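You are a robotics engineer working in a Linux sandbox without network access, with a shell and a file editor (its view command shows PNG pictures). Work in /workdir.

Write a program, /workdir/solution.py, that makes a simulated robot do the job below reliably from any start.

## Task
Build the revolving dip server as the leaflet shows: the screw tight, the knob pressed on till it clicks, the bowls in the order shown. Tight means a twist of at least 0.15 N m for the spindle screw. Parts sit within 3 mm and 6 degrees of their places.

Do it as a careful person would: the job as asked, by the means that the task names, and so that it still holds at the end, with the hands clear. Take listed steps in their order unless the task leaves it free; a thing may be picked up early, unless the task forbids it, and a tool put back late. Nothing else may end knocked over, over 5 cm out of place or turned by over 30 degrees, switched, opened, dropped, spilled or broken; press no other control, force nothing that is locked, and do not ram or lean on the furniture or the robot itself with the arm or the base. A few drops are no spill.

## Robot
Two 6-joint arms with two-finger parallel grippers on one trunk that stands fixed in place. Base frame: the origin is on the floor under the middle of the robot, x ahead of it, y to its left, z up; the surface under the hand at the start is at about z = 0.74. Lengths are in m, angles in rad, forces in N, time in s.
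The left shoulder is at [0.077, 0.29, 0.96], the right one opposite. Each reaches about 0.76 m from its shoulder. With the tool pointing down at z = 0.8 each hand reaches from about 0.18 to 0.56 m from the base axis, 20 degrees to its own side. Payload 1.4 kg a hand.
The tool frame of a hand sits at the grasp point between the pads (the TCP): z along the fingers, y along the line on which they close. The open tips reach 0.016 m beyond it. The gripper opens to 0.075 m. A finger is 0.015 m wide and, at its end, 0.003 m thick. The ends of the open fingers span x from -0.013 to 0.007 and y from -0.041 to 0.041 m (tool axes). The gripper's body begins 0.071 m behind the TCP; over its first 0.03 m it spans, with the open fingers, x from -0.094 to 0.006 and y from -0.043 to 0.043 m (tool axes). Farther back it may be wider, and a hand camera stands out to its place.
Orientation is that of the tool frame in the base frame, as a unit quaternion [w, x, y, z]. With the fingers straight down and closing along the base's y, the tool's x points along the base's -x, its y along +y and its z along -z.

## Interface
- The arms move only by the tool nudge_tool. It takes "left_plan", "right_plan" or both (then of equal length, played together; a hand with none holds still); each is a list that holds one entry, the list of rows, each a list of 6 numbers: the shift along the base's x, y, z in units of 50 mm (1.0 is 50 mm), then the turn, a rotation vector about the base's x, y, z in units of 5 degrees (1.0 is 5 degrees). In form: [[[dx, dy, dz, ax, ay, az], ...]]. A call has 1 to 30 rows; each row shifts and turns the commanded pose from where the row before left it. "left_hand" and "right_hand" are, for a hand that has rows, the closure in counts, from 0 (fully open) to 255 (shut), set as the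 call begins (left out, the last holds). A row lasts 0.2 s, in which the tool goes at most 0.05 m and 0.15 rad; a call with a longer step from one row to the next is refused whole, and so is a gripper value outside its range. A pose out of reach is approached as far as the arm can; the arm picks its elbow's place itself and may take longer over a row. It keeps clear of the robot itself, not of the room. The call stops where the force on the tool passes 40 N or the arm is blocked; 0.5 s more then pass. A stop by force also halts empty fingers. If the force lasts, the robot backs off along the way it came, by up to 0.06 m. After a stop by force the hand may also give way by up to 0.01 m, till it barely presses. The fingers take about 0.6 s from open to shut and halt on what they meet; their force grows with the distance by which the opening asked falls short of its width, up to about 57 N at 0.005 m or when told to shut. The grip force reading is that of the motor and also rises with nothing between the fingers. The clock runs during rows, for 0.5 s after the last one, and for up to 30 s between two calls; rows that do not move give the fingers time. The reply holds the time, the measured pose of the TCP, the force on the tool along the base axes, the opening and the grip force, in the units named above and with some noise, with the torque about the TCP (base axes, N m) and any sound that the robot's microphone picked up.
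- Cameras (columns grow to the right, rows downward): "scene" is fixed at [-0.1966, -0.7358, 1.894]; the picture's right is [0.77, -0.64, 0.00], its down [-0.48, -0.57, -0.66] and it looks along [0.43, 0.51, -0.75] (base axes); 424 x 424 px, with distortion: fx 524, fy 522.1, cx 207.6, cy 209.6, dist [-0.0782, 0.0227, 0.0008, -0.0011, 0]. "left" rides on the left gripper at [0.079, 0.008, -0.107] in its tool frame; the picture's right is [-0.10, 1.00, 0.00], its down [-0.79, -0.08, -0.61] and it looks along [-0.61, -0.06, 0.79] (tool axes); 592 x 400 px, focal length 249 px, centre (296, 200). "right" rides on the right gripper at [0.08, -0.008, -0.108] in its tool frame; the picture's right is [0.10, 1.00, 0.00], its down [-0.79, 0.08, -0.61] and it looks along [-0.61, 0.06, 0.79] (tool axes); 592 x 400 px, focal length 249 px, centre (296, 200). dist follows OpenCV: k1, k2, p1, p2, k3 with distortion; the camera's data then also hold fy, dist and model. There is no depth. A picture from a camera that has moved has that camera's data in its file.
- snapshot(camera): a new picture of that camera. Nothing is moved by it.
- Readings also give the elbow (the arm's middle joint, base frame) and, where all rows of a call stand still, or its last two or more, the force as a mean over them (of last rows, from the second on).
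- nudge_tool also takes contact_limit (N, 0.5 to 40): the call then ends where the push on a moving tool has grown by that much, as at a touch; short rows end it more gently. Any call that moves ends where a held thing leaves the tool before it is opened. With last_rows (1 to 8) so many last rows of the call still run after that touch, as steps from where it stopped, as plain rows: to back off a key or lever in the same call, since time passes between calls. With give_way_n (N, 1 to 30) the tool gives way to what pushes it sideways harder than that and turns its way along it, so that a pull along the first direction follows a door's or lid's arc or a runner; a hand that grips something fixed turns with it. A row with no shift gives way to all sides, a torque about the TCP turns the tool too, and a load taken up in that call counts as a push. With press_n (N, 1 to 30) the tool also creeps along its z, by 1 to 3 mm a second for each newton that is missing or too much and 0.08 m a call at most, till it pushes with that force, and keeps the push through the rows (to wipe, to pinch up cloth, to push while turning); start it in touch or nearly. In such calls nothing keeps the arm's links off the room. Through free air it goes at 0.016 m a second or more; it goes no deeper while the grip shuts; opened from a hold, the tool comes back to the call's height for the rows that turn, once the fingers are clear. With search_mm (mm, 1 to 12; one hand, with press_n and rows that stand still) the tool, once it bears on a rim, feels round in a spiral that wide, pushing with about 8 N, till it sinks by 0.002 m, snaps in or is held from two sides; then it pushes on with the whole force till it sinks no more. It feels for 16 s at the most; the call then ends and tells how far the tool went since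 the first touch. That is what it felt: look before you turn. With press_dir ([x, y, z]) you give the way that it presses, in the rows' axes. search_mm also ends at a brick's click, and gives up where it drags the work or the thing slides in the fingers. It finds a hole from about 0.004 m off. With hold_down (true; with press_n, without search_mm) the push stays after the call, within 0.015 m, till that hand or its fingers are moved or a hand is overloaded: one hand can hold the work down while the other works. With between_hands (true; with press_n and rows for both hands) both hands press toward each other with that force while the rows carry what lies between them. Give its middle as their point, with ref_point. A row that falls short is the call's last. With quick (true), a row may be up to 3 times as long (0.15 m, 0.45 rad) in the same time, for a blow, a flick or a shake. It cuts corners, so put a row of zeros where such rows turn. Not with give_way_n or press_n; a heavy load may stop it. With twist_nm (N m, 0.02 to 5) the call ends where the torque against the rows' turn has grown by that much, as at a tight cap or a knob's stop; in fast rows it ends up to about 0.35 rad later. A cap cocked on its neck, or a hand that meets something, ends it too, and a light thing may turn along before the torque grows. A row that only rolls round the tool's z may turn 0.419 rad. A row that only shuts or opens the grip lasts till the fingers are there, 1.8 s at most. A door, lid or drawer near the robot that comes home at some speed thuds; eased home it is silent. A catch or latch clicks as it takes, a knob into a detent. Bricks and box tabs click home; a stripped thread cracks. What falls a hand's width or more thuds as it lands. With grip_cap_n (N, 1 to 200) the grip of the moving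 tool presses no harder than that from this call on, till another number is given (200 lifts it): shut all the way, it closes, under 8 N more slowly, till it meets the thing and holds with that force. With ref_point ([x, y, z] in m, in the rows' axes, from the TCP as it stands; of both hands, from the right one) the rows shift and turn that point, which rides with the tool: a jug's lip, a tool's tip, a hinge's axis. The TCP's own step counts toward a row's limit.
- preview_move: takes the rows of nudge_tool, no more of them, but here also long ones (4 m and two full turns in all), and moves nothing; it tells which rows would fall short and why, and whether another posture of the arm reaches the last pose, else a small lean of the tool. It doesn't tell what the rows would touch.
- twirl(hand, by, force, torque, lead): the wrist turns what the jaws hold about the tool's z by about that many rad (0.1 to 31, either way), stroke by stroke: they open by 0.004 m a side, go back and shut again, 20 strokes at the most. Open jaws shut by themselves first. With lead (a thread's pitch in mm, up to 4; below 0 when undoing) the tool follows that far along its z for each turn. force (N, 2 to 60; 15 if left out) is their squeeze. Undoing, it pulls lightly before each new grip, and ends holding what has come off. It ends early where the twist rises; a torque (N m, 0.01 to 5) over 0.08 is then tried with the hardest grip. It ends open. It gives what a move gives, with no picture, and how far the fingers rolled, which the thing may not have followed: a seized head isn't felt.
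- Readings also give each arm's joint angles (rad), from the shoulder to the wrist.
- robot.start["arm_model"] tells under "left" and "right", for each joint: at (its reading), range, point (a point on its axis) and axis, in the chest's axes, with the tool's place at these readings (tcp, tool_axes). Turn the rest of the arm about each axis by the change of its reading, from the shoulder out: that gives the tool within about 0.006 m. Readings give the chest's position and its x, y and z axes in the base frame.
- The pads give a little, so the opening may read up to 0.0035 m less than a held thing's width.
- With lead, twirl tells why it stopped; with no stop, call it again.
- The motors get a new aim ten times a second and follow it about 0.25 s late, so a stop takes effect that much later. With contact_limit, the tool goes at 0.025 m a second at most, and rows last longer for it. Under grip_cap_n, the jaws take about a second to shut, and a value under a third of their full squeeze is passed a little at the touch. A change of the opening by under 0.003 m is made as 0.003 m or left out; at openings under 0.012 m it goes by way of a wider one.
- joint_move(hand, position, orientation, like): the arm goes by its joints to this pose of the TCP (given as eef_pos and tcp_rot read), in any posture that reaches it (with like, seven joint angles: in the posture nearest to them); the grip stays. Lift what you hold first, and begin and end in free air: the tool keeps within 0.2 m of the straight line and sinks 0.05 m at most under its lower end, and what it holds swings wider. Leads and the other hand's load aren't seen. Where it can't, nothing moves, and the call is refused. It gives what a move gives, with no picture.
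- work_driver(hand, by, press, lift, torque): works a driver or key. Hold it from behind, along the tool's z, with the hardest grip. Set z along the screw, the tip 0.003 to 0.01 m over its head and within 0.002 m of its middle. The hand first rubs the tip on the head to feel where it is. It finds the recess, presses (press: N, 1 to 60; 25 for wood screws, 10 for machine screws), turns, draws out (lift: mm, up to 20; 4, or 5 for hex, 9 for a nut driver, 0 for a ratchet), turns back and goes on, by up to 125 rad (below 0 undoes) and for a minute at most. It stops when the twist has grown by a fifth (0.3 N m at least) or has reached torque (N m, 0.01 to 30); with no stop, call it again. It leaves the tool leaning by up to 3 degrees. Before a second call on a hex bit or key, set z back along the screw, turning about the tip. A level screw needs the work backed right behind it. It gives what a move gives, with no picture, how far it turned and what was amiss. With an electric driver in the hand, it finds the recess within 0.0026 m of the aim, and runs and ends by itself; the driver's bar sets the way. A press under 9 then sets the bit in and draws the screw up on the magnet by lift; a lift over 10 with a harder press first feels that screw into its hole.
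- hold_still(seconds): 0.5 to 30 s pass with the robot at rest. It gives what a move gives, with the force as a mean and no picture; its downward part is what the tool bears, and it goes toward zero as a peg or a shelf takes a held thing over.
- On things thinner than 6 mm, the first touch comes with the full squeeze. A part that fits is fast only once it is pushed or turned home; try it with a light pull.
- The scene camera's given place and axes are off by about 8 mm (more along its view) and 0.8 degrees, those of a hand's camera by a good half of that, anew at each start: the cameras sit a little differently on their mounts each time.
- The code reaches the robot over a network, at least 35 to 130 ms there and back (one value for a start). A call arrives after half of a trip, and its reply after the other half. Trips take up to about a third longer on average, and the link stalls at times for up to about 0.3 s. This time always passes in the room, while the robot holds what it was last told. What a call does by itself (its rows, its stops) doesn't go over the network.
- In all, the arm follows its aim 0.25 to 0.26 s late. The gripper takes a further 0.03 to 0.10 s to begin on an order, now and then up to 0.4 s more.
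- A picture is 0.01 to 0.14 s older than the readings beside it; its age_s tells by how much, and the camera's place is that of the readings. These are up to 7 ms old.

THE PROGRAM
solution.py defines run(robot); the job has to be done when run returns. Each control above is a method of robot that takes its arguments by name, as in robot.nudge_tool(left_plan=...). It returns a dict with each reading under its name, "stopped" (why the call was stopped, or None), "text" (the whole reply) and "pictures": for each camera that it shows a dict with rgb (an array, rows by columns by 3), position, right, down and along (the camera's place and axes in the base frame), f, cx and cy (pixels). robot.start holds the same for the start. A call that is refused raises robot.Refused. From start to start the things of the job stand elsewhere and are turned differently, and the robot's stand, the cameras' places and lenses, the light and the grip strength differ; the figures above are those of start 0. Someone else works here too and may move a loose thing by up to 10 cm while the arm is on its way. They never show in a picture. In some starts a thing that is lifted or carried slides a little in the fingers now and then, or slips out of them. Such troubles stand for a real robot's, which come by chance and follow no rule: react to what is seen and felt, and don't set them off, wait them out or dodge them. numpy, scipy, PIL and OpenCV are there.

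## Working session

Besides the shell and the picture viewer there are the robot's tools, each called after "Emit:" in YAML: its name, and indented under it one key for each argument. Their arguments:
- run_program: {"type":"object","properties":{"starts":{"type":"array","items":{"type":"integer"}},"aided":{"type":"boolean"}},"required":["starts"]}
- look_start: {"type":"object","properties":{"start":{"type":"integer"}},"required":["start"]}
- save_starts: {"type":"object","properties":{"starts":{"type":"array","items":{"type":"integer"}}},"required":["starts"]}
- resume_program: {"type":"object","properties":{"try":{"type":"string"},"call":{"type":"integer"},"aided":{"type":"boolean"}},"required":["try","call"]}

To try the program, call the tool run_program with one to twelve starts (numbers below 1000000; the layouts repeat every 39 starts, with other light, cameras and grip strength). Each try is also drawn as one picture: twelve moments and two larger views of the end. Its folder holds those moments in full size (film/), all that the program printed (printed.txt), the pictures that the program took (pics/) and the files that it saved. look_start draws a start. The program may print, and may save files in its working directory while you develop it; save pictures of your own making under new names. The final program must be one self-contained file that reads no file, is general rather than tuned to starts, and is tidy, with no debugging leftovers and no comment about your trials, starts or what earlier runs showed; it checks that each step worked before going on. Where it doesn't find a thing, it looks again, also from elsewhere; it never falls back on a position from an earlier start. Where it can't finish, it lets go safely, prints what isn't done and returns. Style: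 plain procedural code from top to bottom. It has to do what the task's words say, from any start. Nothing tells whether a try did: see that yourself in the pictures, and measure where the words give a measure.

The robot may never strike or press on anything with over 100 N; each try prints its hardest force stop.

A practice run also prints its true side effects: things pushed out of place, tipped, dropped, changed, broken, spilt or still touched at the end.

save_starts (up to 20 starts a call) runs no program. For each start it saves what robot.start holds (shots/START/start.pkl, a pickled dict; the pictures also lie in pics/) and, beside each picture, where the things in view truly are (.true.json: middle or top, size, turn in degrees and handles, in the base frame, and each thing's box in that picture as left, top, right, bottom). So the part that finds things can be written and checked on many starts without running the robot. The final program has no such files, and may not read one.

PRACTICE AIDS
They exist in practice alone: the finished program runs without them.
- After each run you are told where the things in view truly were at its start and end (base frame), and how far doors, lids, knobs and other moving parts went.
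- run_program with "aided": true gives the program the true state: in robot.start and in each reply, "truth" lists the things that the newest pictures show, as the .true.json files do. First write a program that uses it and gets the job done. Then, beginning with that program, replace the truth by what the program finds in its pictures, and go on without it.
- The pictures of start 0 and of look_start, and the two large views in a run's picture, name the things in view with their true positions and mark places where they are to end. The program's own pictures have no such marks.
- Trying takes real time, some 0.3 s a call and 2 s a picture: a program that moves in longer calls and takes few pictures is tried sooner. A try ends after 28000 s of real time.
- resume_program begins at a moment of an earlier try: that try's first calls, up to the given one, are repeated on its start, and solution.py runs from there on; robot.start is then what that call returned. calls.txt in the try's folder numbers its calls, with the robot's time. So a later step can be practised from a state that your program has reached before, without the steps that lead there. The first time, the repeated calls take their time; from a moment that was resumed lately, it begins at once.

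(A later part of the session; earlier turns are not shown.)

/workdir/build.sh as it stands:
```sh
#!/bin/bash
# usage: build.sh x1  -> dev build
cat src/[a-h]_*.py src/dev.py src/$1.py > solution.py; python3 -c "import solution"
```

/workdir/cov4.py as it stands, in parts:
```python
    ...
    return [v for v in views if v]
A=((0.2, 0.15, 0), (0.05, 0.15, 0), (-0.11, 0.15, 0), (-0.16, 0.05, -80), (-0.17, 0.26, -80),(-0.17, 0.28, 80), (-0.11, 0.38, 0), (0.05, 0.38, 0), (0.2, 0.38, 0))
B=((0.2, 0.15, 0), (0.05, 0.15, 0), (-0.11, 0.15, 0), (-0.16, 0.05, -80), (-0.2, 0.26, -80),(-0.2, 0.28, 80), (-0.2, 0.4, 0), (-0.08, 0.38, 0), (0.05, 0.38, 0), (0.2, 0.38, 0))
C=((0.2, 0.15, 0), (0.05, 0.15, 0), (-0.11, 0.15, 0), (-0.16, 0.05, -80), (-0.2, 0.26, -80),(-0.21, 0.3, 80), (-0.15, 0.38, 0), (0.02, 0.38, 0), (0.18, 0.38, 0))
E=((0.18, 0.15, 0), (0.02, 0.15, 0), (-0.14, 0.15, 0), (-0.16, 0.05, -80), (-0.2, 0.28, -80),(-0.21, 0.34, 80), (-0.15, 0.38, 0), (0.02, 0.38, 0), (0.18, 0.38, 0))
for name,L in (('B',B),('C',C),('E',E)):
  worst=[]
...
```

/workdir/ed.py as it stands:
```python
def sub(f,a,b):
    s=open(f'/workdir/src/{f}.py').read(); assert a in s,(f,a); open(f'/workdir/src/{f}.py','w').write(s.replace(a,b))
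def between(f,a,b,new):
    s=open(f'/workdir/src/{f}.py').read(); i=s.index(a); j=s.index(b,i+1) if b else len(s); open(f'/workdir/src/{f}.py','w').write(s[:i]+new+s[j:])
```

```bash
cd /workdir && python3 - <<'EOF'
from ed import *
sub('h_job','''((0.2, 0.15, 0), (0.05, 0.15, 0), (-0.11, 0.15, 0), (-0.16, 0.05, -80), (-0.17, 0.26, -80),
                      (-0.17, 0.28, 80), (-0.11, 0.38, 0), (0.05, 0.38, 0), (0.2, 0.38, 0))''','''((0.18, 0.15, 0), (0.02, 0.15, 0), (-0.14, 0.15, 0), (-0.16, 0.05, -80), (-0.2, 0.28, -80),
                      (-0.21, 0.34, 80), (-0.15, 0.38, 0), (0.02, 0.38, 0), (0.18, 0.38, 0))''')
EOF
./build.sh xf; cat src/a_arm.py src/b_move.py
```

```text
"""Builds the revolving dip server: glides, bush, top, washer, screw, knob, bowls."""
from functools import lru_cache
from types import SimpleNamespace as Bag

import cv2
import numpy as np
from scipy.optimize import least_squares, linear_sum_assignment
from scipy.spatial.transform import Rotation

W = Bag()  # what the program knows about the robot and the table


class Unfinished(Exception):
    """A step could not be done."""


class Slipped(Unfinished):
    """The fingers of a hand have lost what they held."""


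# ---------------------------------------------------------------- geometry

UP = np.array([0.0, 0.0, 1.0])
DOWN = np.diag([-1.0, 1.0, -1.0])
DEG = np.pi / 180
TABLE, MAT = 0.740, 0.749


def turn(vector):
    return cv2.Rodrigues(np.asarray(vector, float))[0]


def turn_vector(R):
    return Rotation.from_matrix(R).as_rotvec()


def rx(a):
    c, s = np.cos(a), np.sin(a)
    return np.array([[1, 0, 0], [0, c, -s], [0, s, c]])


def ry(a):
    c, s = np.cos(a), np.sin(a)
    return np.array([[c, 0, s], [0, 1, 0], [-s, 0, c]])


def rz(a):
    c, s = np.cos(a), np.sin(a)
    return np.array([[c, -s, 0], [s, c, 0], [0, 0, 1]])


def norm(v):
    return float(np.linalg.norm(v))


def unit(v):
    return np.asarray(v, float) / max(norm(v), 1e-12)


def wrap(a, period=2 * np.pi):
    return (a + period / 2) % period - period / 2


def heading(a):
    return np.array([np.cos(a), np.sin(a), 0.0])


def at_height(p, z):
    return np.array([p[0], p[1], z])


def apart(p, q):
    return float(np.hypot(p[0] - q[0], p[1] - q[1]))


def attitude(yaw, tilt):
    """Tool axes with level jaws: the camera trails along yaw, the fingers lean forward by tilt."""
    return rz(yaw) @ ry(-tilt) @ DOWN


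def angles_of(R):
    yaw = np.arctan2(-R[0, 1], R[1, 1])
    return yaw, np.arctan2(heading(yaw) @ R[:, 2], -R[2, 2])


def lean_of(R):
    """How far a part's axis leans from upright, and which way."""
    return np.arccos(np.clip(R[2, 2], -1, 1)), np.arctan2(R[1, 2], R[0, 2])


# ---------------------------------------------------------------- arm model

SIDE = {"left": 1, "right": -1}
UPPER, FORE, BEND, WRIST, HAND, ASIDE = 0.264, 0.2522, 0.2402, 0.074, 0.166, 0.0444
JOINT_LOW = np.array([-2.0, -1.3, 0.55, -1.38, -1.35, -1.88])
JOINT_HIGH = np.array([2.0, 1.9, 2.9, 1.39, 1.35, 1.88])


def shoulder(hand):
    return np.array([0.06, 0.3 * SIDE[hand], 0.96])


def bearing(hand, p):
    d = p - shoulder(hand)
    return np.arctan2(d[1], d[0])


def forward(hand, q):
    """Tool pose at joint angles (yaw, shoulder, elbow, pitch, swing, roll)."""
    plane, fore = rz(q[0]), q[1] + q[2] - BEND
    pitch = plane @ ry(q[1] + q[2] + q[3] - np.pi)
    R = pitch @ rx(q[4]) @ rz(q[5]) @ DOWN
    wrist = [0.02 + UPPER * np.sin(q[1]) + FORE * np.sin(fore), 0, UPPER * np.cos(q[1]) + FORE * np.cos(fore)]
    return shoulder(hand) + plane @ wrist - WRIST * pitch[:, 2] + R @ [ASIDE, 0, HAND], R


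def inverse(hand, p, R):
    """Joint angles for a tool pose; a stretched arm where the pose is too far."""
    w = p - R @ [ASIDE, 0, HAND] - shoulder(hand)
    yaw = np.arctan2(w[1], w[0])
    M = rz(-yaw) @ R @ DOWN
    pitch = np.arctan2(M[0, 2], M[2, 2])
    r, z = np.hypot(w[0], w[1]) - 0.02 + WRIST * np.sin(pitch), w[2] + WRIST * np.cos(pitch)
    elbow = np.arccos(np.clip((r * r + z * z - UPPER ** 2 - FORE ** 2) / (2 * UPPER * FORE), -1, 1))
    lift = np.arctan2(r, z) - np.arctan2(FORE * np.sin(elbow), UPPER + FORE * np.cos(elbow))
    return np.array([yaw, lift, elbow + BEND, pitch + np.pi - lift - elbow - BEND,
                     -np.arcsin(np.clip(M[1, 2], -1, 1)), np.arctan2(M[1, 0], M[1, 1])])


def joint_error(q, model):
    """True less read joint angles: six offsets, and sag under the arm's weight."""
    pitch = np.sin(q[1] + q[2] + q[3] - np.pi)
    upper, fore = np.sin(q[1]) - 0.6, np.sin(q[1] + q[2] - BEND) - 0.9
    sag = model[6:10] * [upper + 0.5 * fore - 0.15 * pitch, fore - 0.3 * pitch, -pitch, -np.sin(q[4])]
    return model[:6] + np.r_[0, sag, 0]


def true_angles(hand, p, R):
    """Joint angles for a true tool pose, given the shift and lean of the arm's stand."""
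    model = W.arm[hand].model
    lean = rx(model[19]) @ ry(model[20])
    return inverse(hand, shoulder(hand) + lean.T @ (p - model[16:19] - shoulder(hand)), lean.T @ R)


def motor_angles(hand, p, R):
    """What the motors must read for the tool to be truly at this pose."""
    q = true_angles(hand, p, R)
    return q - joint_error(q, W.arm[hand].model)


def slack(hand, p, R):
    """How far the nearest joint is from its limit at this pose; below zero it is out of reach."""
    q = true_angles(hand, p, R)
    motors = q - joint_error(q, W.arm[hand].model)
    return min((motors - JOINT_LOW).min(), (JOINT_HIGH - motors).min(), q[2] - JOINT_LOW[2])


def read_angles(hand):
    a, s = W.reply[hand + "_joint angles"], SIDE[hand]
    return np.array([-s * a[0], a[1], a[3], a[4], s * (a[5] - np.pi / 2), s * a[6]])


def read_pose(hand):
    w, x, y, z = W.reply[hand + "_tcp_rot"]
    return np.array(W.reply[hand + "_eef_pos"]), Rotation.from_quat([x, y, z, w]).as_matrix()


def corrected(hand, q, p, R, model):
    """Carries a pose that was read at joint angles q over to where it truly is."""
    p0, R0 = forward(hand, q)
    p1, R1 = forward(hand, q + joint_error(q, model))
    lean = rx(model[19]) @ ry(model[20])
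    return shoulder(hand) + model[16:19] + lean @ (p1 + R1 @ R0.T @ (p - p0) - shoulder(hand)), lean @ R1 @ R0.T @ R


def tool_pose(hand):
    return corrected(hand, read_angles(hand), *read_pose(hand), W.arm[hand].model)


def opening(hand):
    return W.reply[hand + "_grip_width"]


# ---------------------------------------------------------------- maps of the table

CELL = 0.0025
GRID_X, GRID_Y = np.arange(0.1, 0.85, CELL), np.arange(-0.65, 0.72, CELL)


def cell(grid, points):
    """Values of a map of the table under points."""
    i = np.clip(((points[..., 0] - GRID_X[0]) / CELL + 0.5).astype(int), 0, len(GRID_X) - 1)
    j = np.clip(((points[..., 1] - GRID_Y[0]) / CELL + 0.5).astype(int), 0, len(GRID_Y) - 1)
    return grid[i, j]


def near(p, radius):
    return (GRID_X[:, None] - p[0]) ** 2 + (GRID_Y - p[1]) ** 2 < radius ** 2


def disc(radius, inner=-1.0):
    s = np.arange(-int(radius), int(radius) + 1)
    r = np.hypot(s[:, None], s)
    mask = ((r <= radius) & (r > inner)).astype(np.float32)
    return mask / mask.sum()


def average(values, kernel):
    return cv2.filter2D(values.astype(np.float32), -1, kernel, borderType=cv2.BORDER_CONSTANT)


def spread(grid, distance):
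    """Each cell takes the highest value within a distance or, below zero, the lowest."""
    kernel = (disc(abs(distance) / CELL + 0.01) > 0).astype(np.uint8)
    return (cv2.dilate if distance > 0 else cv2.erode)(grid.astype(np.float32), kernel)


def grown(mask, distance):
    return spread(mask, distance) > 0


def elbow_room(mask):
    """How far each cell of a mask is from the mask's edge."""
    return cv2.distanceTransform(np.pad(mask, 1).astype(np.uint8), cv2.DIST_L2, 5)[1:-1, 1:-1] * CELL


def circle(radius, z, count=36, x=0.0, y=0.0):
    a = (np.arange(count) + 0.5) * 2 * np.pi / count
    return np.c_[x + radius * np.cos(a), y + radius * np.sin(a), np.full(count, z)]


# ---------------------------------------------------------------- the hand's shape, in tool axes

CAMERA = np.array([0.079, 0, -0.107])
FINGER_EDGES = [[(-4.8, 0, 15.8), (-17, 0, 3), (-55, 0, -39.5)], [(-4.8, 2.6, 15.8), (-17, 4, 3), (-55, 4, -39.5)],
                [(0, 0, 15.8), (5.8, 0, 15.8), (5.8, 0, -60)],
                [(0, 2.6, 15.8), (5.8, 2.6, 15.8), (5.6, 7.5, -10.7), (5.5, 21.5, -43.5), (6, 30, -62)]]
FINGER_POINTS = np.vstack([np.linspace(a, b, 2 + int(norm(np.subtract(a, b)) / 8))
                           for edge in FINGER_EDGES for a, b in zip(edge, edge[1:])]) / 1000
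BODY_POINTS = np.vstack(
    [[(x, y, -0.064) for x in np.linspace(-0.098, 0.012, 9) for y in np.linspace(-0.048, 0.048, 7)],
     [(x, y, z) for x in (-0.098, 0.014) for y in np.linspace(-0.05, 0.05, 7) for z in (-0.08, -0.1, -0.12)]]
    + [circle(r, z, 10, x) for r, z, x in ((0.012, -0.085, 0.079), (0.026, -0.1, 0.079), (0.026, -0.12, 0.085),
                                           (0.018, -0.105, 0.045), (0.055, -0.14, -0.044), (0.05, -0.18, -0.044))])


@lru_cache(64)
def hand_points(width):
    finger = FINGER_POINTS + [0, width / 2, 0]
    return np.vstack([finger, finger * [1, -1, 1], BODY_POINTS])


# ---------------------------------------------------------------- motion

RUN_UP = np.array([0.022, 0.04, 0.04, -0.08, -0.025, 0])  # each joint comes from the side that a descent keeps
LAG = np.array([3, 14, 5, -7, -5, 0]) / 1000
STIFFNESS = np.array([80, 80, 80, 10, 10, 10])


def send(hand, rows, width=None, **options):
    """One nudge_tool call; rows are shifts in m and turns in rad. False if it ended early."""
    arm = W.arm[hand]
    options[hand + "_plan"] = [[[float(v) for v in np.r_[r[:3] / 0.05, r[3:] / (5 * DEG)]] for r in rows]]
    if width is not None:
        options[hand + "_hand"] = int(round(255 * (1 - np.clip(width / 0.075, 0, 1))))
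    W.reply = W.robot.nudge_tool(**options)
    text = W.reply["text"]
    if W.reply["stopped"] or "out of reach" in text:
        arm.command = read_pose(hand)
    else:
        for r in rows:
            arm.command = arm.command[0] + r[:3], turn(r[3:]) @ arm.command[1]
    W.heard += [line for line in text.splitlines() if line.startswith("heard")]
    if arm.held and (opening(hand) < 0.4 * arm.held.width or "left the tool" in text):
        raise Slipped(f"the {arm.held.kind} slipped from the fingers")
    return not (W.reply["stopped"] or "robot's body" in text or "leant on" in text)


def still(count):
    return [np.zeros(6)] * count


def rows_to(start, goal, pace):
    shift, spin = goal[0] - start[0], turn_vector(goal[1] @ start[1].T)
    count = int(max(1, np.ceil(norm(shift) / pace), np.ceil(norm(spin) / 0.125)))
    return [np.r_[shift, spin] / count] * count


def drive(hand, joints, pace=0.04, **options):
    """Commands the arm through sets of joint angles; False if it was stopped."""
    last, rows = W.arm[hand].command, []
    for q in joints:
        goal = forward(hand, np.clip(q, JOINT_LOW - 0.04, JOINT_HIGH + 0.03))
        rows += rows_to(last, goal, pace)
        last = goal
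    return all(send(hand, rows[i:i + 30], **options) for i in range(0, len(rows), 30))


def follow(hand, poses, pace=0.04, **options):
    """Moves the tool through true poses; False if it was stopped."""
    return drive(hand, [motor_angles(hand, p, R) + W.arm[hand].lag for p, R in poses], pace, **options)


def sink(hand, depth, pace=0.004):
    """Lowers the tool straight down; False if it was stopped."""
    count = int(np.clip(np.ceil(abs(depth) / pace), 1, 30))
    return send(hand, [np.r_[0, 0, -depth / count, 0, 0, 0]] * count)


def lower(hand, depth):
    """Lowers the tool in short stages till it has gone a depth or is held up."""
    start, stages = tool_pose(hand)[0][2], int(max(1, np.ceil(depth / 0.012)))
    for k in range(1, stages + 1):
        if not sink(hand, depth / stages) or start - tool_pose(hand)[0][2] < k * depth / stages - 0.006:
            break


def pulled_in(hand, p, R):
    """The place nearest to p, toward the shoulder or else away from it, that the tool reaches."""
    for back in np.r_[np.arange(0, 0.15, 0.004), -np.arange(0, 0.1, 0.004)]:
        q = p - back * heading(bearing(hand, p))
        if slack(hand, q, R) > -0.02:
            return q
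    return p


def rise(hand, height):
    """Lifts the tool straight up till it has gained a height, as far as its reach allows."""
    (p, R), aim = tool_pose(hand), 0.0
    for _ in range(3):
        short = p[2] + height - tool_pose(hand)[0][2]
        if short < 0.004:
            break
        follow(hand, [(pulled_in(hand, p + (aim + s * (short + 0.005)) * UP, R), R) for s in (0.5, 1)], 0.009)
        aim += short + 0.005


def back_off(hand):
    """After a stop, brings all joints back into their range in one step and draws up, and away from the body."""
    last, (p, R) = W.arm[hand].command, forward(hand, np.clip(read_angles(hand), JOINT_LOW, JOINT_HIGH))
    away = np.r_[0.012 * ("robot's body" in W.reply["text"]), 0, 0.005, 0, 0, 0]
    send(hand, [np.r_[p + 0.015 * UP - last[0], turn_vector(R @ last[1].T)]] + still(1) + [away] * 4, quick=True)


def arc(hand, start, goal, floor):
    """Poses on a way round the shoulder from one pose to another, no lower than floor."""
    ends = []
    for p, R in (start, goal):
        yaw, tilt = angles_of(R)
        side = bearing(hand, p)
        ends.append(np.array([side, apart(p, shoulder(hand)), max(p[2], floor), wrap(yaw - side), tilt]))
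    change = ends[1] - ends[0]
    length = norm(change[:3] * [max(ends[0][1], ends[1][1]), 1, 1])
    poses = []
    for s in np.linspace(0, 1, int(max(length / 0.034, norm([change[0] + change[3], change[4]]) / 0.115)) + 2):
        side, r, z, veer, tilt = ends[0] + s * change
        R = attitude(side + veer, tilt)
        poses.append((pulled_in(hand, at_height(shoulder(hand) + r * heading(side), z), R), R))
    return poses


def travel(hand, p, R):
    """Takes the tool to a pose, no higher than it must go to clear all things; False if its way is barred."""
    arm, other = W.arm[hand], "left" if hand == "right" else "right"
    if not W.arm[other].parked:
        park(other)
    arm.parked = False
    points = hand_points(opening(hand))
    if arm.held:
        points = np.vstack([points, arm.held.p + arm.held.hull @ arm.held.R.T])
    heights = spread(relief(), 0.02) + 0.02
    for _ in range(2):
        start, floor = tool_pose(hand), 0.0
        way = arc(hand, start, (p, R), floor)
        for place, axes in (pose for a, b in zip(way, way[1:]) for pose in (a, ((a[0] + b[0]) / 2, a[1]), b)):
            body = place + points @ axes.T
            floor = max(floor, place[2] + (cell(heights, body) - body[:, 2]).max())
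        way = arc(hand, start, (p, R), floor)
        way = way[:1] * (1 + (floor > start[0][2] + 0.005)) + way[1:] + way[-1:] * int(floor > p[2] + 0.005)
        if follow(hand, way + [(pulled_in(hand, p, R), R)], 0.018 if arm.held else 0.04):
            return True
        back_off(hand)
    return False


def park(hand):
    W.arm["left"].parked = W.arm["right"].parked = True
    if not any(travel(hand, np.array([x, 0.41 * SIDE[hand], 0.96]), attitude(0.2 * SIDE[hand], 5 * DEG)) for x in (0.28, 0.32)):
        raise Unfinished(f"the {hand} arm is blocked")
    W.arm[hand].parked = True


def approach(hand, p, R, within):
    """Comes to a pose from above, always the same way, and learns by how much the joints lag."""
    arm, q = W.arm[hand], motor_angles(hand, p, R)
    for gain in (0.9, 0.6, 0.6):
        if not drive(hand, [q + arm.lag - s * RUN_UP for s in (1, 1, 0.65, 0.3, 0, 0)]):
            return False
        lag = arm.lag + gain * (q - inverse(hand, *read_pose(hand))) * [1, 1, 1, 1, 1, 0]
        arm.lag = np.clip(lag, -0.07, 0.07)
        miss = tool_pose(hand)[0] - p
        note('   approach', (rz(bearing(hand, p)).T @ miss * 1e3).round(1))  #D
        if norm(miss * [1, 1, 0.35]) < within:
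            break
    return True


def clicked():
    return any("snap" in sound or "click" in sound for sound in W.heard)


def press(hand, forces):
    """Pushes straight down with rising force till a click is heard, then eases off."""
    rest, q = inverse(hand, *W.arm[hand].command), read_angles(hand)
    lever = np.array([forward(hand, q + dq)[0][2] - forward(hand, q)[0][2] for dq in 1e-4 * np.eye(6)]) / 1e-4
    for force in forces:
        if clicked() or not drive(hand, [rest - force * lever / STIFFNESS] * 2, 0.005):
            break
        st(hand, 'press %d' % force)  #D
    drive(hand, [rest] * 2, 0.01)
```

Emit:
run_program:
  starts: [13,24,26,30,35]
  aided: true

```text
start 13: the program ran to its end; ended at 1427 s after 887 calls; force stops 0; side effects: none; picture: runs/024_start13/film.png
truly, at the start (base frame, m): server base middle [0.452, -0.049, 0.772], turned 3.0 degrees; ball glide middle [0.196, 0.203, 0.751], turned 91.0 degrees; ball glide middle [0.242, 0.307, 0.759], turned -90.0 degrees; ball glide middle [0.242, 0.25, 0.759], turned -90.0 degrees; ball glide middle [0.275, 0.173, 0.759], turned 36.0 degrees; ball glide middle [0.222, 0.123, 0.759], turned -72.0 degrees; ball glide middle [0.275, 0.128, 0.759], turned 80.0 degrees; spindle bush middle [0.225, -0.374, 0.772], turned -162.0 degrees; server top middle [0.433, 0.302, 0.765], turned -96.0 degrees; stepped washer middle [0.257, -0.304, 0.759], turned -91.0 degrees; walnut dip bowl middle [0.321, -0.291, 0.764], turned -28.0 degrees; cherry dip bowl middle [0.505, -0.433, 0.764], turned -91.0 degrees; purpleheart dip bowl middle [0.473, -0.257, 0.764], turned 51.0 degrees; oak dip bowl middle [0.38, -0.466, 0.764], turned 4.0 degrees; padauk dip bowl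 middle [0.506, -0.343, 0.764], turned -91.0 degrees; spindle screw middle [0.37, -0.371, 0.754], turned -168.0 degrees
truly, at the end (base frame, m): server base middle [0.397, 0.005, 0.772], turned 3.0 degrees; server top middle [0.398, 0.006, 0.791], turned -143.0 degrees; stepped washer middle [0.398, 0.005, 0.81], turned -136.0 degrees; walnut dip bowl middle [0.444, 0.072, 0.796], turned 78.0 degrees; cherry dip bowl middle [0.349, 0.07, 0.796], turned -14.0 degrees; purpleheart dip bowl middle [0.323, -0.02, 0.796], turned 77.0 degrees; oak dip bowl middle [0.401, -0.074, 0.796], turned 49.0 degrees; padauk dip bowl middle [0.475, -0.017, 0.796], turned -61.0 degrees; spindle screw middle [0.397, 0.005, 0.809], turned 38.0 degrees; dome knob middle [0.398, 0.006, 0.815], turned 16.0 degrees; blue tee hex key middle [0.332, -0.385, 0.797], turned -91.0 degrees; second server parts board middle [0.381, -0.336, 0.764], turned -91.0 degrees; first server parts board middle [0.38, 0.25, 0.744], turned -90.0 degrees; workshop drawing middle [0.24, 0.78, 0.88], its own corners [[0.328, 0.686, 0.88], [0.299, 0.894, 0.88], [0.152, 0.874, 0.88], [0.181, 0.666, 0.88]], 100% lying open; oiled cherry cheese board middle [0.297, 0.758, 0.688], turned 89.0 degrees
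The dip server is built.

start 24: the program ran to its end; ended at 1374 s after 885 calls; force stops 0; side effects: none; picture: runs/024_start24/film.png
truly, at the start (base frame, m): server base middle [0.545, -0.047, 0.772], turned 125.0 degrees; ball glide middle [0.541, 0.139, 0.759], turned 84.0 degrees; ball glide middle [0.294, 0.33, 0.751], turned -89.0 degrees; ball glide middle [0.375, 0.27, 0.759], turned -10.0 degrees; ball glide middle [0.362, 0.208, 0.759], turned -123.0 degrees; ball glide middle [0.354, 0.163, 0.759], turned -165.0 degrees; ball glide middle [0.438, 0.13, 0.759], turned -146.0 degrees; spindle bush middle [0.332, -0.211, 0.772], turned 136.0 degrees; server top middle [0.56, 0.346, 0.765], turned -56.0 degrees; stepped washer middle [0.355, -0.31, 0.759], turned -90.0 degrees; walnut dip bowl middle [0.443, -0.301, 0.764], turned 43.0 degrees; cherry dip bowl middle [0.601, -0.476, 0.764], turned -26.0 degrees; purpleheart dip bowl middle [0.605, -0.255, 0.764], turned -90.0 degrees; oak dip bowl middle [0.513, -0.433, 0.764], turned 178.0 degrees; padauk dip bowl middle [0.568, -0.351, 0.764], turned -13.0 degrees; spindle screw middle [0.353, -0.426, 0.754], turned -153.0 degrees
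truly, at the end (base frame, m): server base middle [0.374, 0.007, 0.772], turned 119.0 degrees; server top middle [0.374, 0.008, 0.791], turned -101.0 degrees; stepped washer middle [0.375, 0.007, 0.81], turned -38.0 degrees; walnut dip bowl middle [0.364, 0.087, 0.796], turned 178.0 degrees; cherry dip bowl middle [0.296, 0.022, 0.796], turned 34.0 degrees; purpleheart dip bowl middle [0.337, -0.062, 0.796], turned -46.0 degrees; oak dip bowl middle [0.43, -0.05, 0.796], turned -152.0 degrees; padauk dip bowl middle [0.446, 0.042, 0.796], turned 65.0 degrees; spindle screw middle [0.374, 0.007, 0.809], turned 25.0 degrees; dome knob middle [0.374, 0.008, 0.815], turned -136.0 degrees; blue tee hex key middle [0.432, -0.388, 0.797], turned -94.0 degrees; second server parts board middle [0.48, -0.34, 0.764], turned -90.0 degrees; first server parts board middle [0.48, 0.25, 0.744], turned -90.0 degrees; workshop drawing middle [0.34, 0.78, 0.88], its own corners [[0.428, 0.686, 0.88], [0.399, 0.894, 0.88], [0.252, 0.874, 0.88], [0.281, 0.666, 0.88]], 100% lying open; finishing pyramid middle [0.569, 0.657, 0.9], turned 90.0 degrees; finishing pyramid middle [0.566, 0.726, 0.9], turned 115.0 degrees
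The dip server is built.

start 26: the program did not end by itself; ended at 1921 s after 1288 calls; force stops 0; side effects: none; picture: runs/024_start26/film.png
truly, at the start (base frame, m): server base middle [0.573, 0.133, 0.772], turned -12.0 degrees; ball glide middle [0.366, 0.523, 0.759], turned 150.0 degrees; ball glide middle [0.34, 0.476, 0.759], turned -81.0 degrees; ball glide middle [0.359, 0.44, 0.759], turned -113.0 degrees; ball glide middle [0.622, 0.323, 0.759], turned 151.0 degrees; ball glide middle [0.37, 0.328, 0.759], turned 5.0 degrees; ball glide middle [0.422, 0.311, 0.759], turned -81.0 degrees; spindle bush middle [0.424, -0.104, 0.772], turned 178.0 degrees; server top middle [0.522, 0.452, 0.765], turned -81.0 degrees; stepped washer middle [0.355, -0.16, 0.759], turned -90.0 degrees; walnut dip bowl middle [0.484, -0.208, 0.764], turned 0.0 degrees; cherry dip bowl middle [0.547, -0.304, 0.764], turned 51.0 degrees; purpleheart dip bowl middle [0.507, -0.065, 0.764], turned -58.0 degrees; oak dip bowl middle [0.367, -0.325, 0.764], turned 94.0 degrees; padauk dip bowl middle [0.605, -0.195, 0.764], turned -90.0 degrees; spindle screw middle [0.397, -0.248, 0.754], turned -18.0 degrees
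truly, at the end (base frame, m): server base middle [0.409, 0.062, 0.772], turned 21.0 degrees; server top middle [0.409, 0.063, 0.791], turned -126.0 degrees; walnut dip bowl middle [0.484, -0.208, 0.764], turned 0.0 degrees; cherry dip bowl middle [0.547, -0.304, 0.764], turned 51.0 degrees; purpleheart dip bowl middle [0.507, -0.065, 0.764], turned -58.0 degrees; oak dip bowl middle [0.367, -0.325, 0.764], turned 94.0 degrees; padauk dip bowl middle [0.605, -0.195, 0.764], turned -90.0 degrees; spindle screw middle [0.397, -0.248, 0.754], turned -18.0 degrees; dome knob middle [0.349, -0.227, 0.77], turned 96.0 degrees; first server parts board middle [0.485, 0.441, 0.744], turned -81.0 degrees; blue tee hex key middle [0.432, -0.24, 0.797], turned -90.0 degrees; second server parts board middle [0.48, -0.19, 0.764], turned -90.0 degrees

start 30: the program ran to its end; ended at 1448 s after 916 calls; force stops 0; side effects: none; picture: runs/024_start30/film.png
truly, at the start (base frame, m): server base middle [0.476, 0.12, 0.772], turned -9.0 degrees; ball glide middle [0.333, 0.527, 0.759], turned -102.0 degrees; ball glide middle [0.353, 0.432, 0.759], turned -105.0 degrees; ball glide middle [0.339, 0.392, 0.759], turned -89.0 degrees; ball glide middle [0.341, 0.315, 0.759], turned 21.0 degrees; ball glide middle [0.341, 0.277, 0.759], turned -89.0 degrees; ball glide middle [0.396, 0.275, 0.759], turned -89.0 degrees; spindle bush middle [0.294, -0.04, 0.75], turned -119.0 degrees; server top middle [0.574, 0.405, 0.765], turned -90.0 degrees; stepped washer middle [0.355, -0.16, 0.759], turned -90.0 degrees; walnut dip bowl middle [0.537, -0.14, 0.764], turned 176.0 degrees; cherry dip bowl middle [0.354, -0.294, 0.764], turned -127.0 degrees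; purpleheart dip bowl middle [0.603, -0.32, 0.764], turned -138.0 degrees; oak dip bowl middle [0.467, -0.326, 0.764], turned -172.0 degrees; padauk dip bowl middle [0.605, -0.195, 0.764], turned -90.0 degrees; spindle screw middle [0.442, -0.129, 0.754], turned 165.0 degrees
truly, at the end (base frame, m): server base middle [0.391, 0.073, 0.772], turned 9.0 degrees; server top middle [0.391, 0.074, 0.791], turned -140.0 degrees; walnut dip bowl middle [0.433, 0.143, 0.796], turned -136.0 degrees; cherry dip bowl middle [0.339, 0.136, 0.796], turned -81.0 degrees; purpleheart dip bowl middle [0.317, 0.044, 0.796], turned -80.0 degrees; oak dip bowl middle [0.398, -0.006, 0.796], turned -143.0 degrees; padauk dip bowl middle [0.469, 0.055, 0.796], turned -91.0 degrees; dome knob middle [0.391, 0.074, 0.815], turned -18.0 degrees; blue tee hex key middle [0.432, -0.24, 0.797], turned -90.0 degrees; first server parts board middle [0.477, 0.395, 0.744], turned -89.0 degrees; second server parts board middle [0.48, -0.19, 0.764], turned -90.0 degrees
The dip server is built.

start 35: the program ran to its end; ended at 1453 s after 924 calls; force stops 0; side effects: none; picture: runs/024_start35/film.png
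truly, at the start (base frame, m): server base middle [0.595, -0.044, 0.772], turned 86.0 degrees; ball glide middle [0.431, 0.347, 0.759], turned -78.0 degrees; ball glide middle [0.424, 0.31, 0.759], turned -89.0 degrees; ball glide middle [0.442, 0.259, 0.759], turned 121.0 degrees; ball glide middle [0.426, 0.195, 0.759], turned -89.0 degrees; ball glide middle [0.443, 0.116, 0.759], turned -36.0 degrees; ball glide middle [0.482, 0.136, 0.759], turned -89.0 degrees; spindle bush middle [0.506, -0.467, 0.772], turned 168.0 degrees; server top middle [0.601, 0.261, 0.765], turned -89.0 degrees; stepped washer middle [0.405, -0.319, 0.759], turned -89.0 degrees; walnut dip bowl middle [0.571, -0.351, 0.764], turned -89.0 degrees; cherry dip bowl middle [0.689, -0.469, 0.764], turned -175.0 degrees; purpleheart dip bowl middle [0.599, -0.259, 0.764], turned -174.0 degrees; oak dip bowl middle [0.588, -0.472, 0.764], turned 156.0 degrees; padauk dip bowl middle [0.656, -0.349, 0.764], turned -89.0 degrees; dome knob middle [0.524, -0.256, 0.77], turned -33.0 degrees
truly, at the end (base frame, m): server base middle [0.424, 0.001, 0.772], turned 57.0 degrees; spindle bush middle [0.424, 0.001, 0.784], turned -166.0 degrees; server top middle [0.424, 0.002, 0.791], turned -136.0 degrees; stepped washer middle [0.424, 0.002, 0.81], turned -39.0 degrees; walnut dip bowl middle [0.46, 0.072, 0.796], turned 31.0 degrees; cherry dip bowl middle [0.368, 0.059, 0.796], turned -115.0 degrees; purpleheart dip bowl middle [0.352, -0.033, 0.796], turned -134.0 degrees; oak dip bowl middle [0.435, -0.077, 0.796], turned 173.0 degrees; padauk dip bowl middle [0.503, -0.012, 0.796], turned -57.0 degrees; spindle screw middle [0.424, 0.001, 0.809], turned 108.0 degrees; dome knob middle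 [0.424, 0.002, 0.814], turned 12.0 degrees; blue tee hex key middle [0.484, -0.396, 0.797], turned -90.0 degrees; second server parts board middle [0.531, -0.347, 0.764], turned -89.0 degrees; first server parts board middle [0.563, 0.255, 0.744], turned -89.0 degrees; workshop drawing middle [0.39, 0.78, 0.88], its own corners [[0.478, 0.686, 0.88], [0.449, 0.894, 0.88], [0.302, 0.874, 0.88], [0.331, 0.666, 0.88]], 100% lying open; finishing pyramid middle [0.619, 0.657, 0.9], turned 90.0 degrees
The dip server is built.
```

```bash
cd /workdir && ls runs/024_start26 && cat runs/024_start26/printed.txt | tail -20; tail -5 runs/024_start26/calls.txt; N=30 python3 rep.py '024*' 2>&1 | cut -c1-200 | head -120
```

```text
calls.txt
film
film.png
pics
printed.txt
solution.py
1284 1918.5 s nudge_tool
1285 1918.6 s snapshot
1286 1920.5 s nudge_tool
1287 1921.3 s nudge_tool
1288 1921.4 s snapshot
024_start13 | The dip server is built. | [887] 1997s strokes ['89', '47', '54', '58'] 6.02 snap
     122:dragged [0.3844 0.0077 0.74 ] [0.3842 0.0052 0; 287:!  ["right : row 3 (row 3:  meet the robot's body; short by 0.003 m an; 288:!  ['right : row 6 (row 6: joint 4 at its end (1 is at the shou
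024_start24 | The dip server is built. | [885] 1865s strokes ['174', '174', '8', '10'] 6.71 snap
     117:dragged [0.3776 0.0013 0.74 ] [ 0.3807 -0.0048; 280:stage glide; 300:stage glide; 455:stage screw 
/workdir/runs/024_start26 no notes
024_start30 | The dip server is built. | [916] 2016s strokes ['175', '174', '66', '29'] 5.60 snap
     117:dragged [0.3821 0.0775 0.74 ] [0.3841 0.0789 0; 158:refind glide NONE; 158:SEARCH glide; 364:stage bush; 387:stage bush; 515:stage screw 
024_start35 | The dip server is built. | [924] 2138s strokes ['174', '174', '130', '7'] 7.19 snap
     117:dragged [ 0.4155 -0.0011 0.74 ] [0.4208 0.0009; 311:NO WAY bush []; 311:SEARCH bush; 476:stage screw; 845:retry bowl 
```

View /workdir/runs/024_start26/film.png

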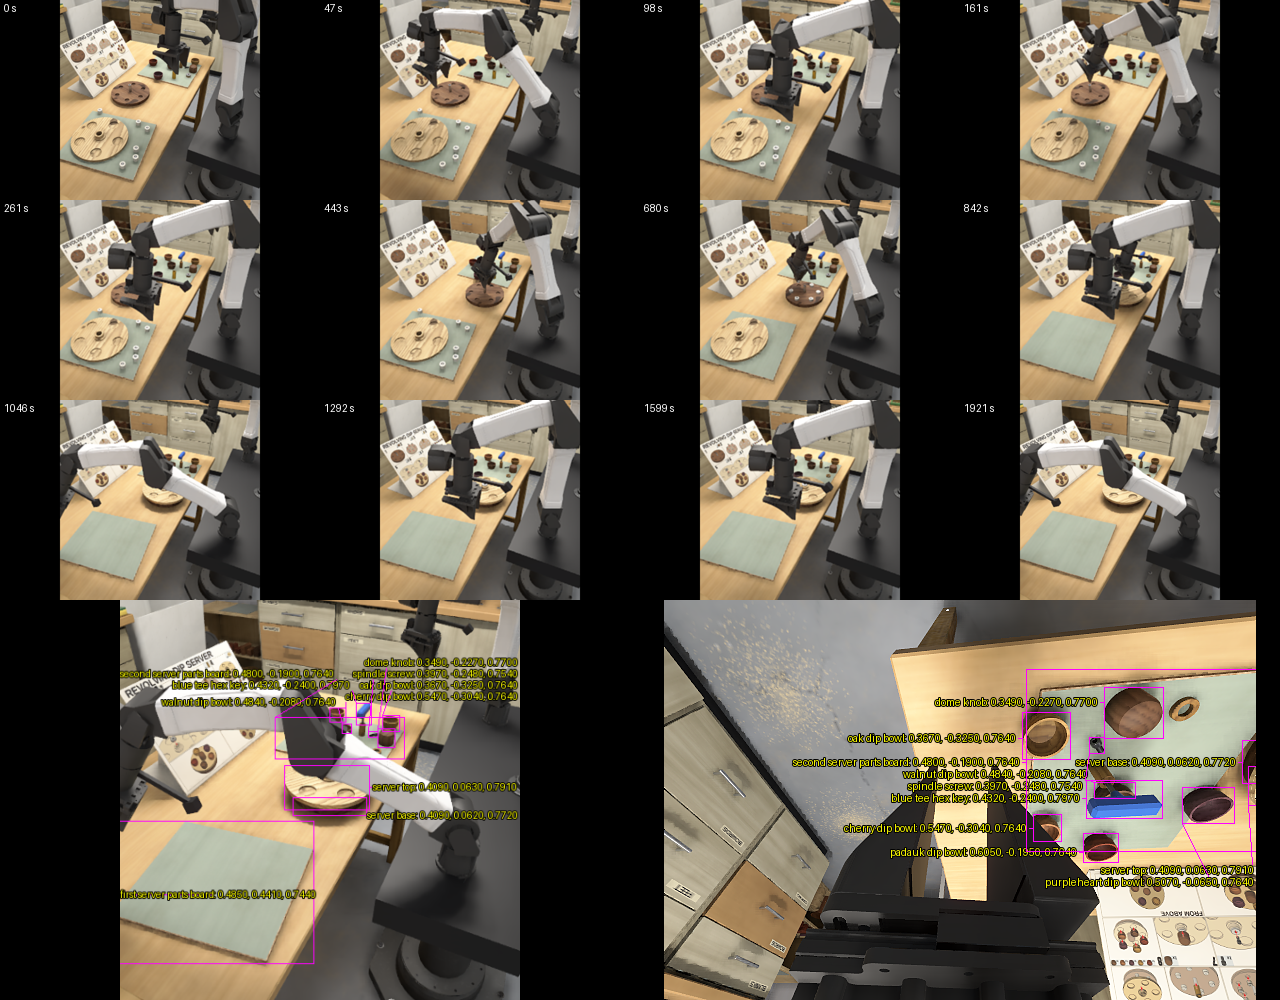

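```bash
cd /workdir && wc -c runs/024_start26/printed.txt; ls runs/024_start26/pics | wc -l; du -sh runs/024_start*/pics; grep -c snapshot runs/024_start*/calls.txt; ls -la --time-style=full-iso runs/024_start*/film.png runs/024_start*/solution.py; ls -la --time-style=full-iso runs/024_start26/pics | tail -3;  ls -la --time-style=full-iso runs/024_start26/pics | head -5; df -h /workdir | tail -1; free -m; cat /sys/fs/cgroup/memory.events 2>/dev/null; cat /sys/fs/cgroup/memory.peak 2>/dev/null
```

```text
0 runs/024_start26/printed.txt
740
52M	runs/024_start13/pics
58M	runs/024_start24/pics
121M	runs/024_start26/pics
59M	runs/024_start30/pics
58M	runs/024_start35/pics
runs/024_start13/calls.txt:159
runs/024_start24/calls.txt:158
runs/024_start26/calls.txt:367
runs/024_start30/calls.txt:176
runs/024_start35/calls.txt:179
-rw-r--r-- 1 agent agent 1231347 1970-01-01 00:00:00.000000000 +0000 runs/024_start13/film.png
-rw-r--r-- 1 agent agent   97218 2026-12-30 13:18:29.371449486 +0000 runs/024_start13/solution.py
-rw-r--r-- 1 agent agent 1292948 1970-01-01 00:00:00.000000000 +0000 runs/024_start24/film.png
-rw-r--r-- 1 agent agent   97218 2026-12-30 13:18:28.630146616 +0000 runs/024_start24/solution.py
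-rw-r--r-- 1 agent agent 1354271 1970-01-01 00:00:00.000000000 +0000 runs/024_start26/film.png
-rw-r--r-- 1 agent agent   97218 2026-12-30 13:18:28.946496582 +0000 runs/024_start26/solution.py
-rw-r--r-- 1 agent agent 1320753 1970-01-01 00:00:00.000000000 +0000 runs/024_start30/film.png
-rw-r--r-- 1 agent agent   97218 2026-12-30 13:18:28.976848984 +0000 runs/024_start30/solution.py
-rw-r--r-- 1 agent agent 1274980 1970-01-01 00:00:00.000000000 +0000 runs/024_start35/film.png
-rw-r--r-- 1 agent agent   97218 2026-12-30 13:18:48.102005703 +0000 runs/024_start35/solution.py
-rw-r--r-- 1 agent agent 374370 1970-01-01 00:00:00.000000000 +0000 995_right.png
-rw-r--r-- 1 agent agent    200 1970-01-01 00:00:00.000000000 +0000 998_right.json
-rw-r--r-- 1 agent agent 361038 1970-01-01 00:00:00.000000000 +0000 998_right.png
total 123164
drwxr-xr-x 2 agent agent  28672 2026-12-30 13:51:43.369903268 +0000 .
drwxr-xr-x 4 agent agent   4096 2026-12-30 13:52:13.061904521 +0000 ..
-rw-r--r-- 1 agent agent    197 1970-01-01 00:00:00.000000000 +0000 000_left.json
-rw-r--r-- 1 agent agent 321056 1970-01-01 00:00:00.000000000 +0000 000_left.png
/dev/vda        252G  5.0G   77G   7% /
               total        used        free      shared  buff/cache   available
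Mem:            3984         366        3012          13         843        3618
Swap:              0           0           0
```

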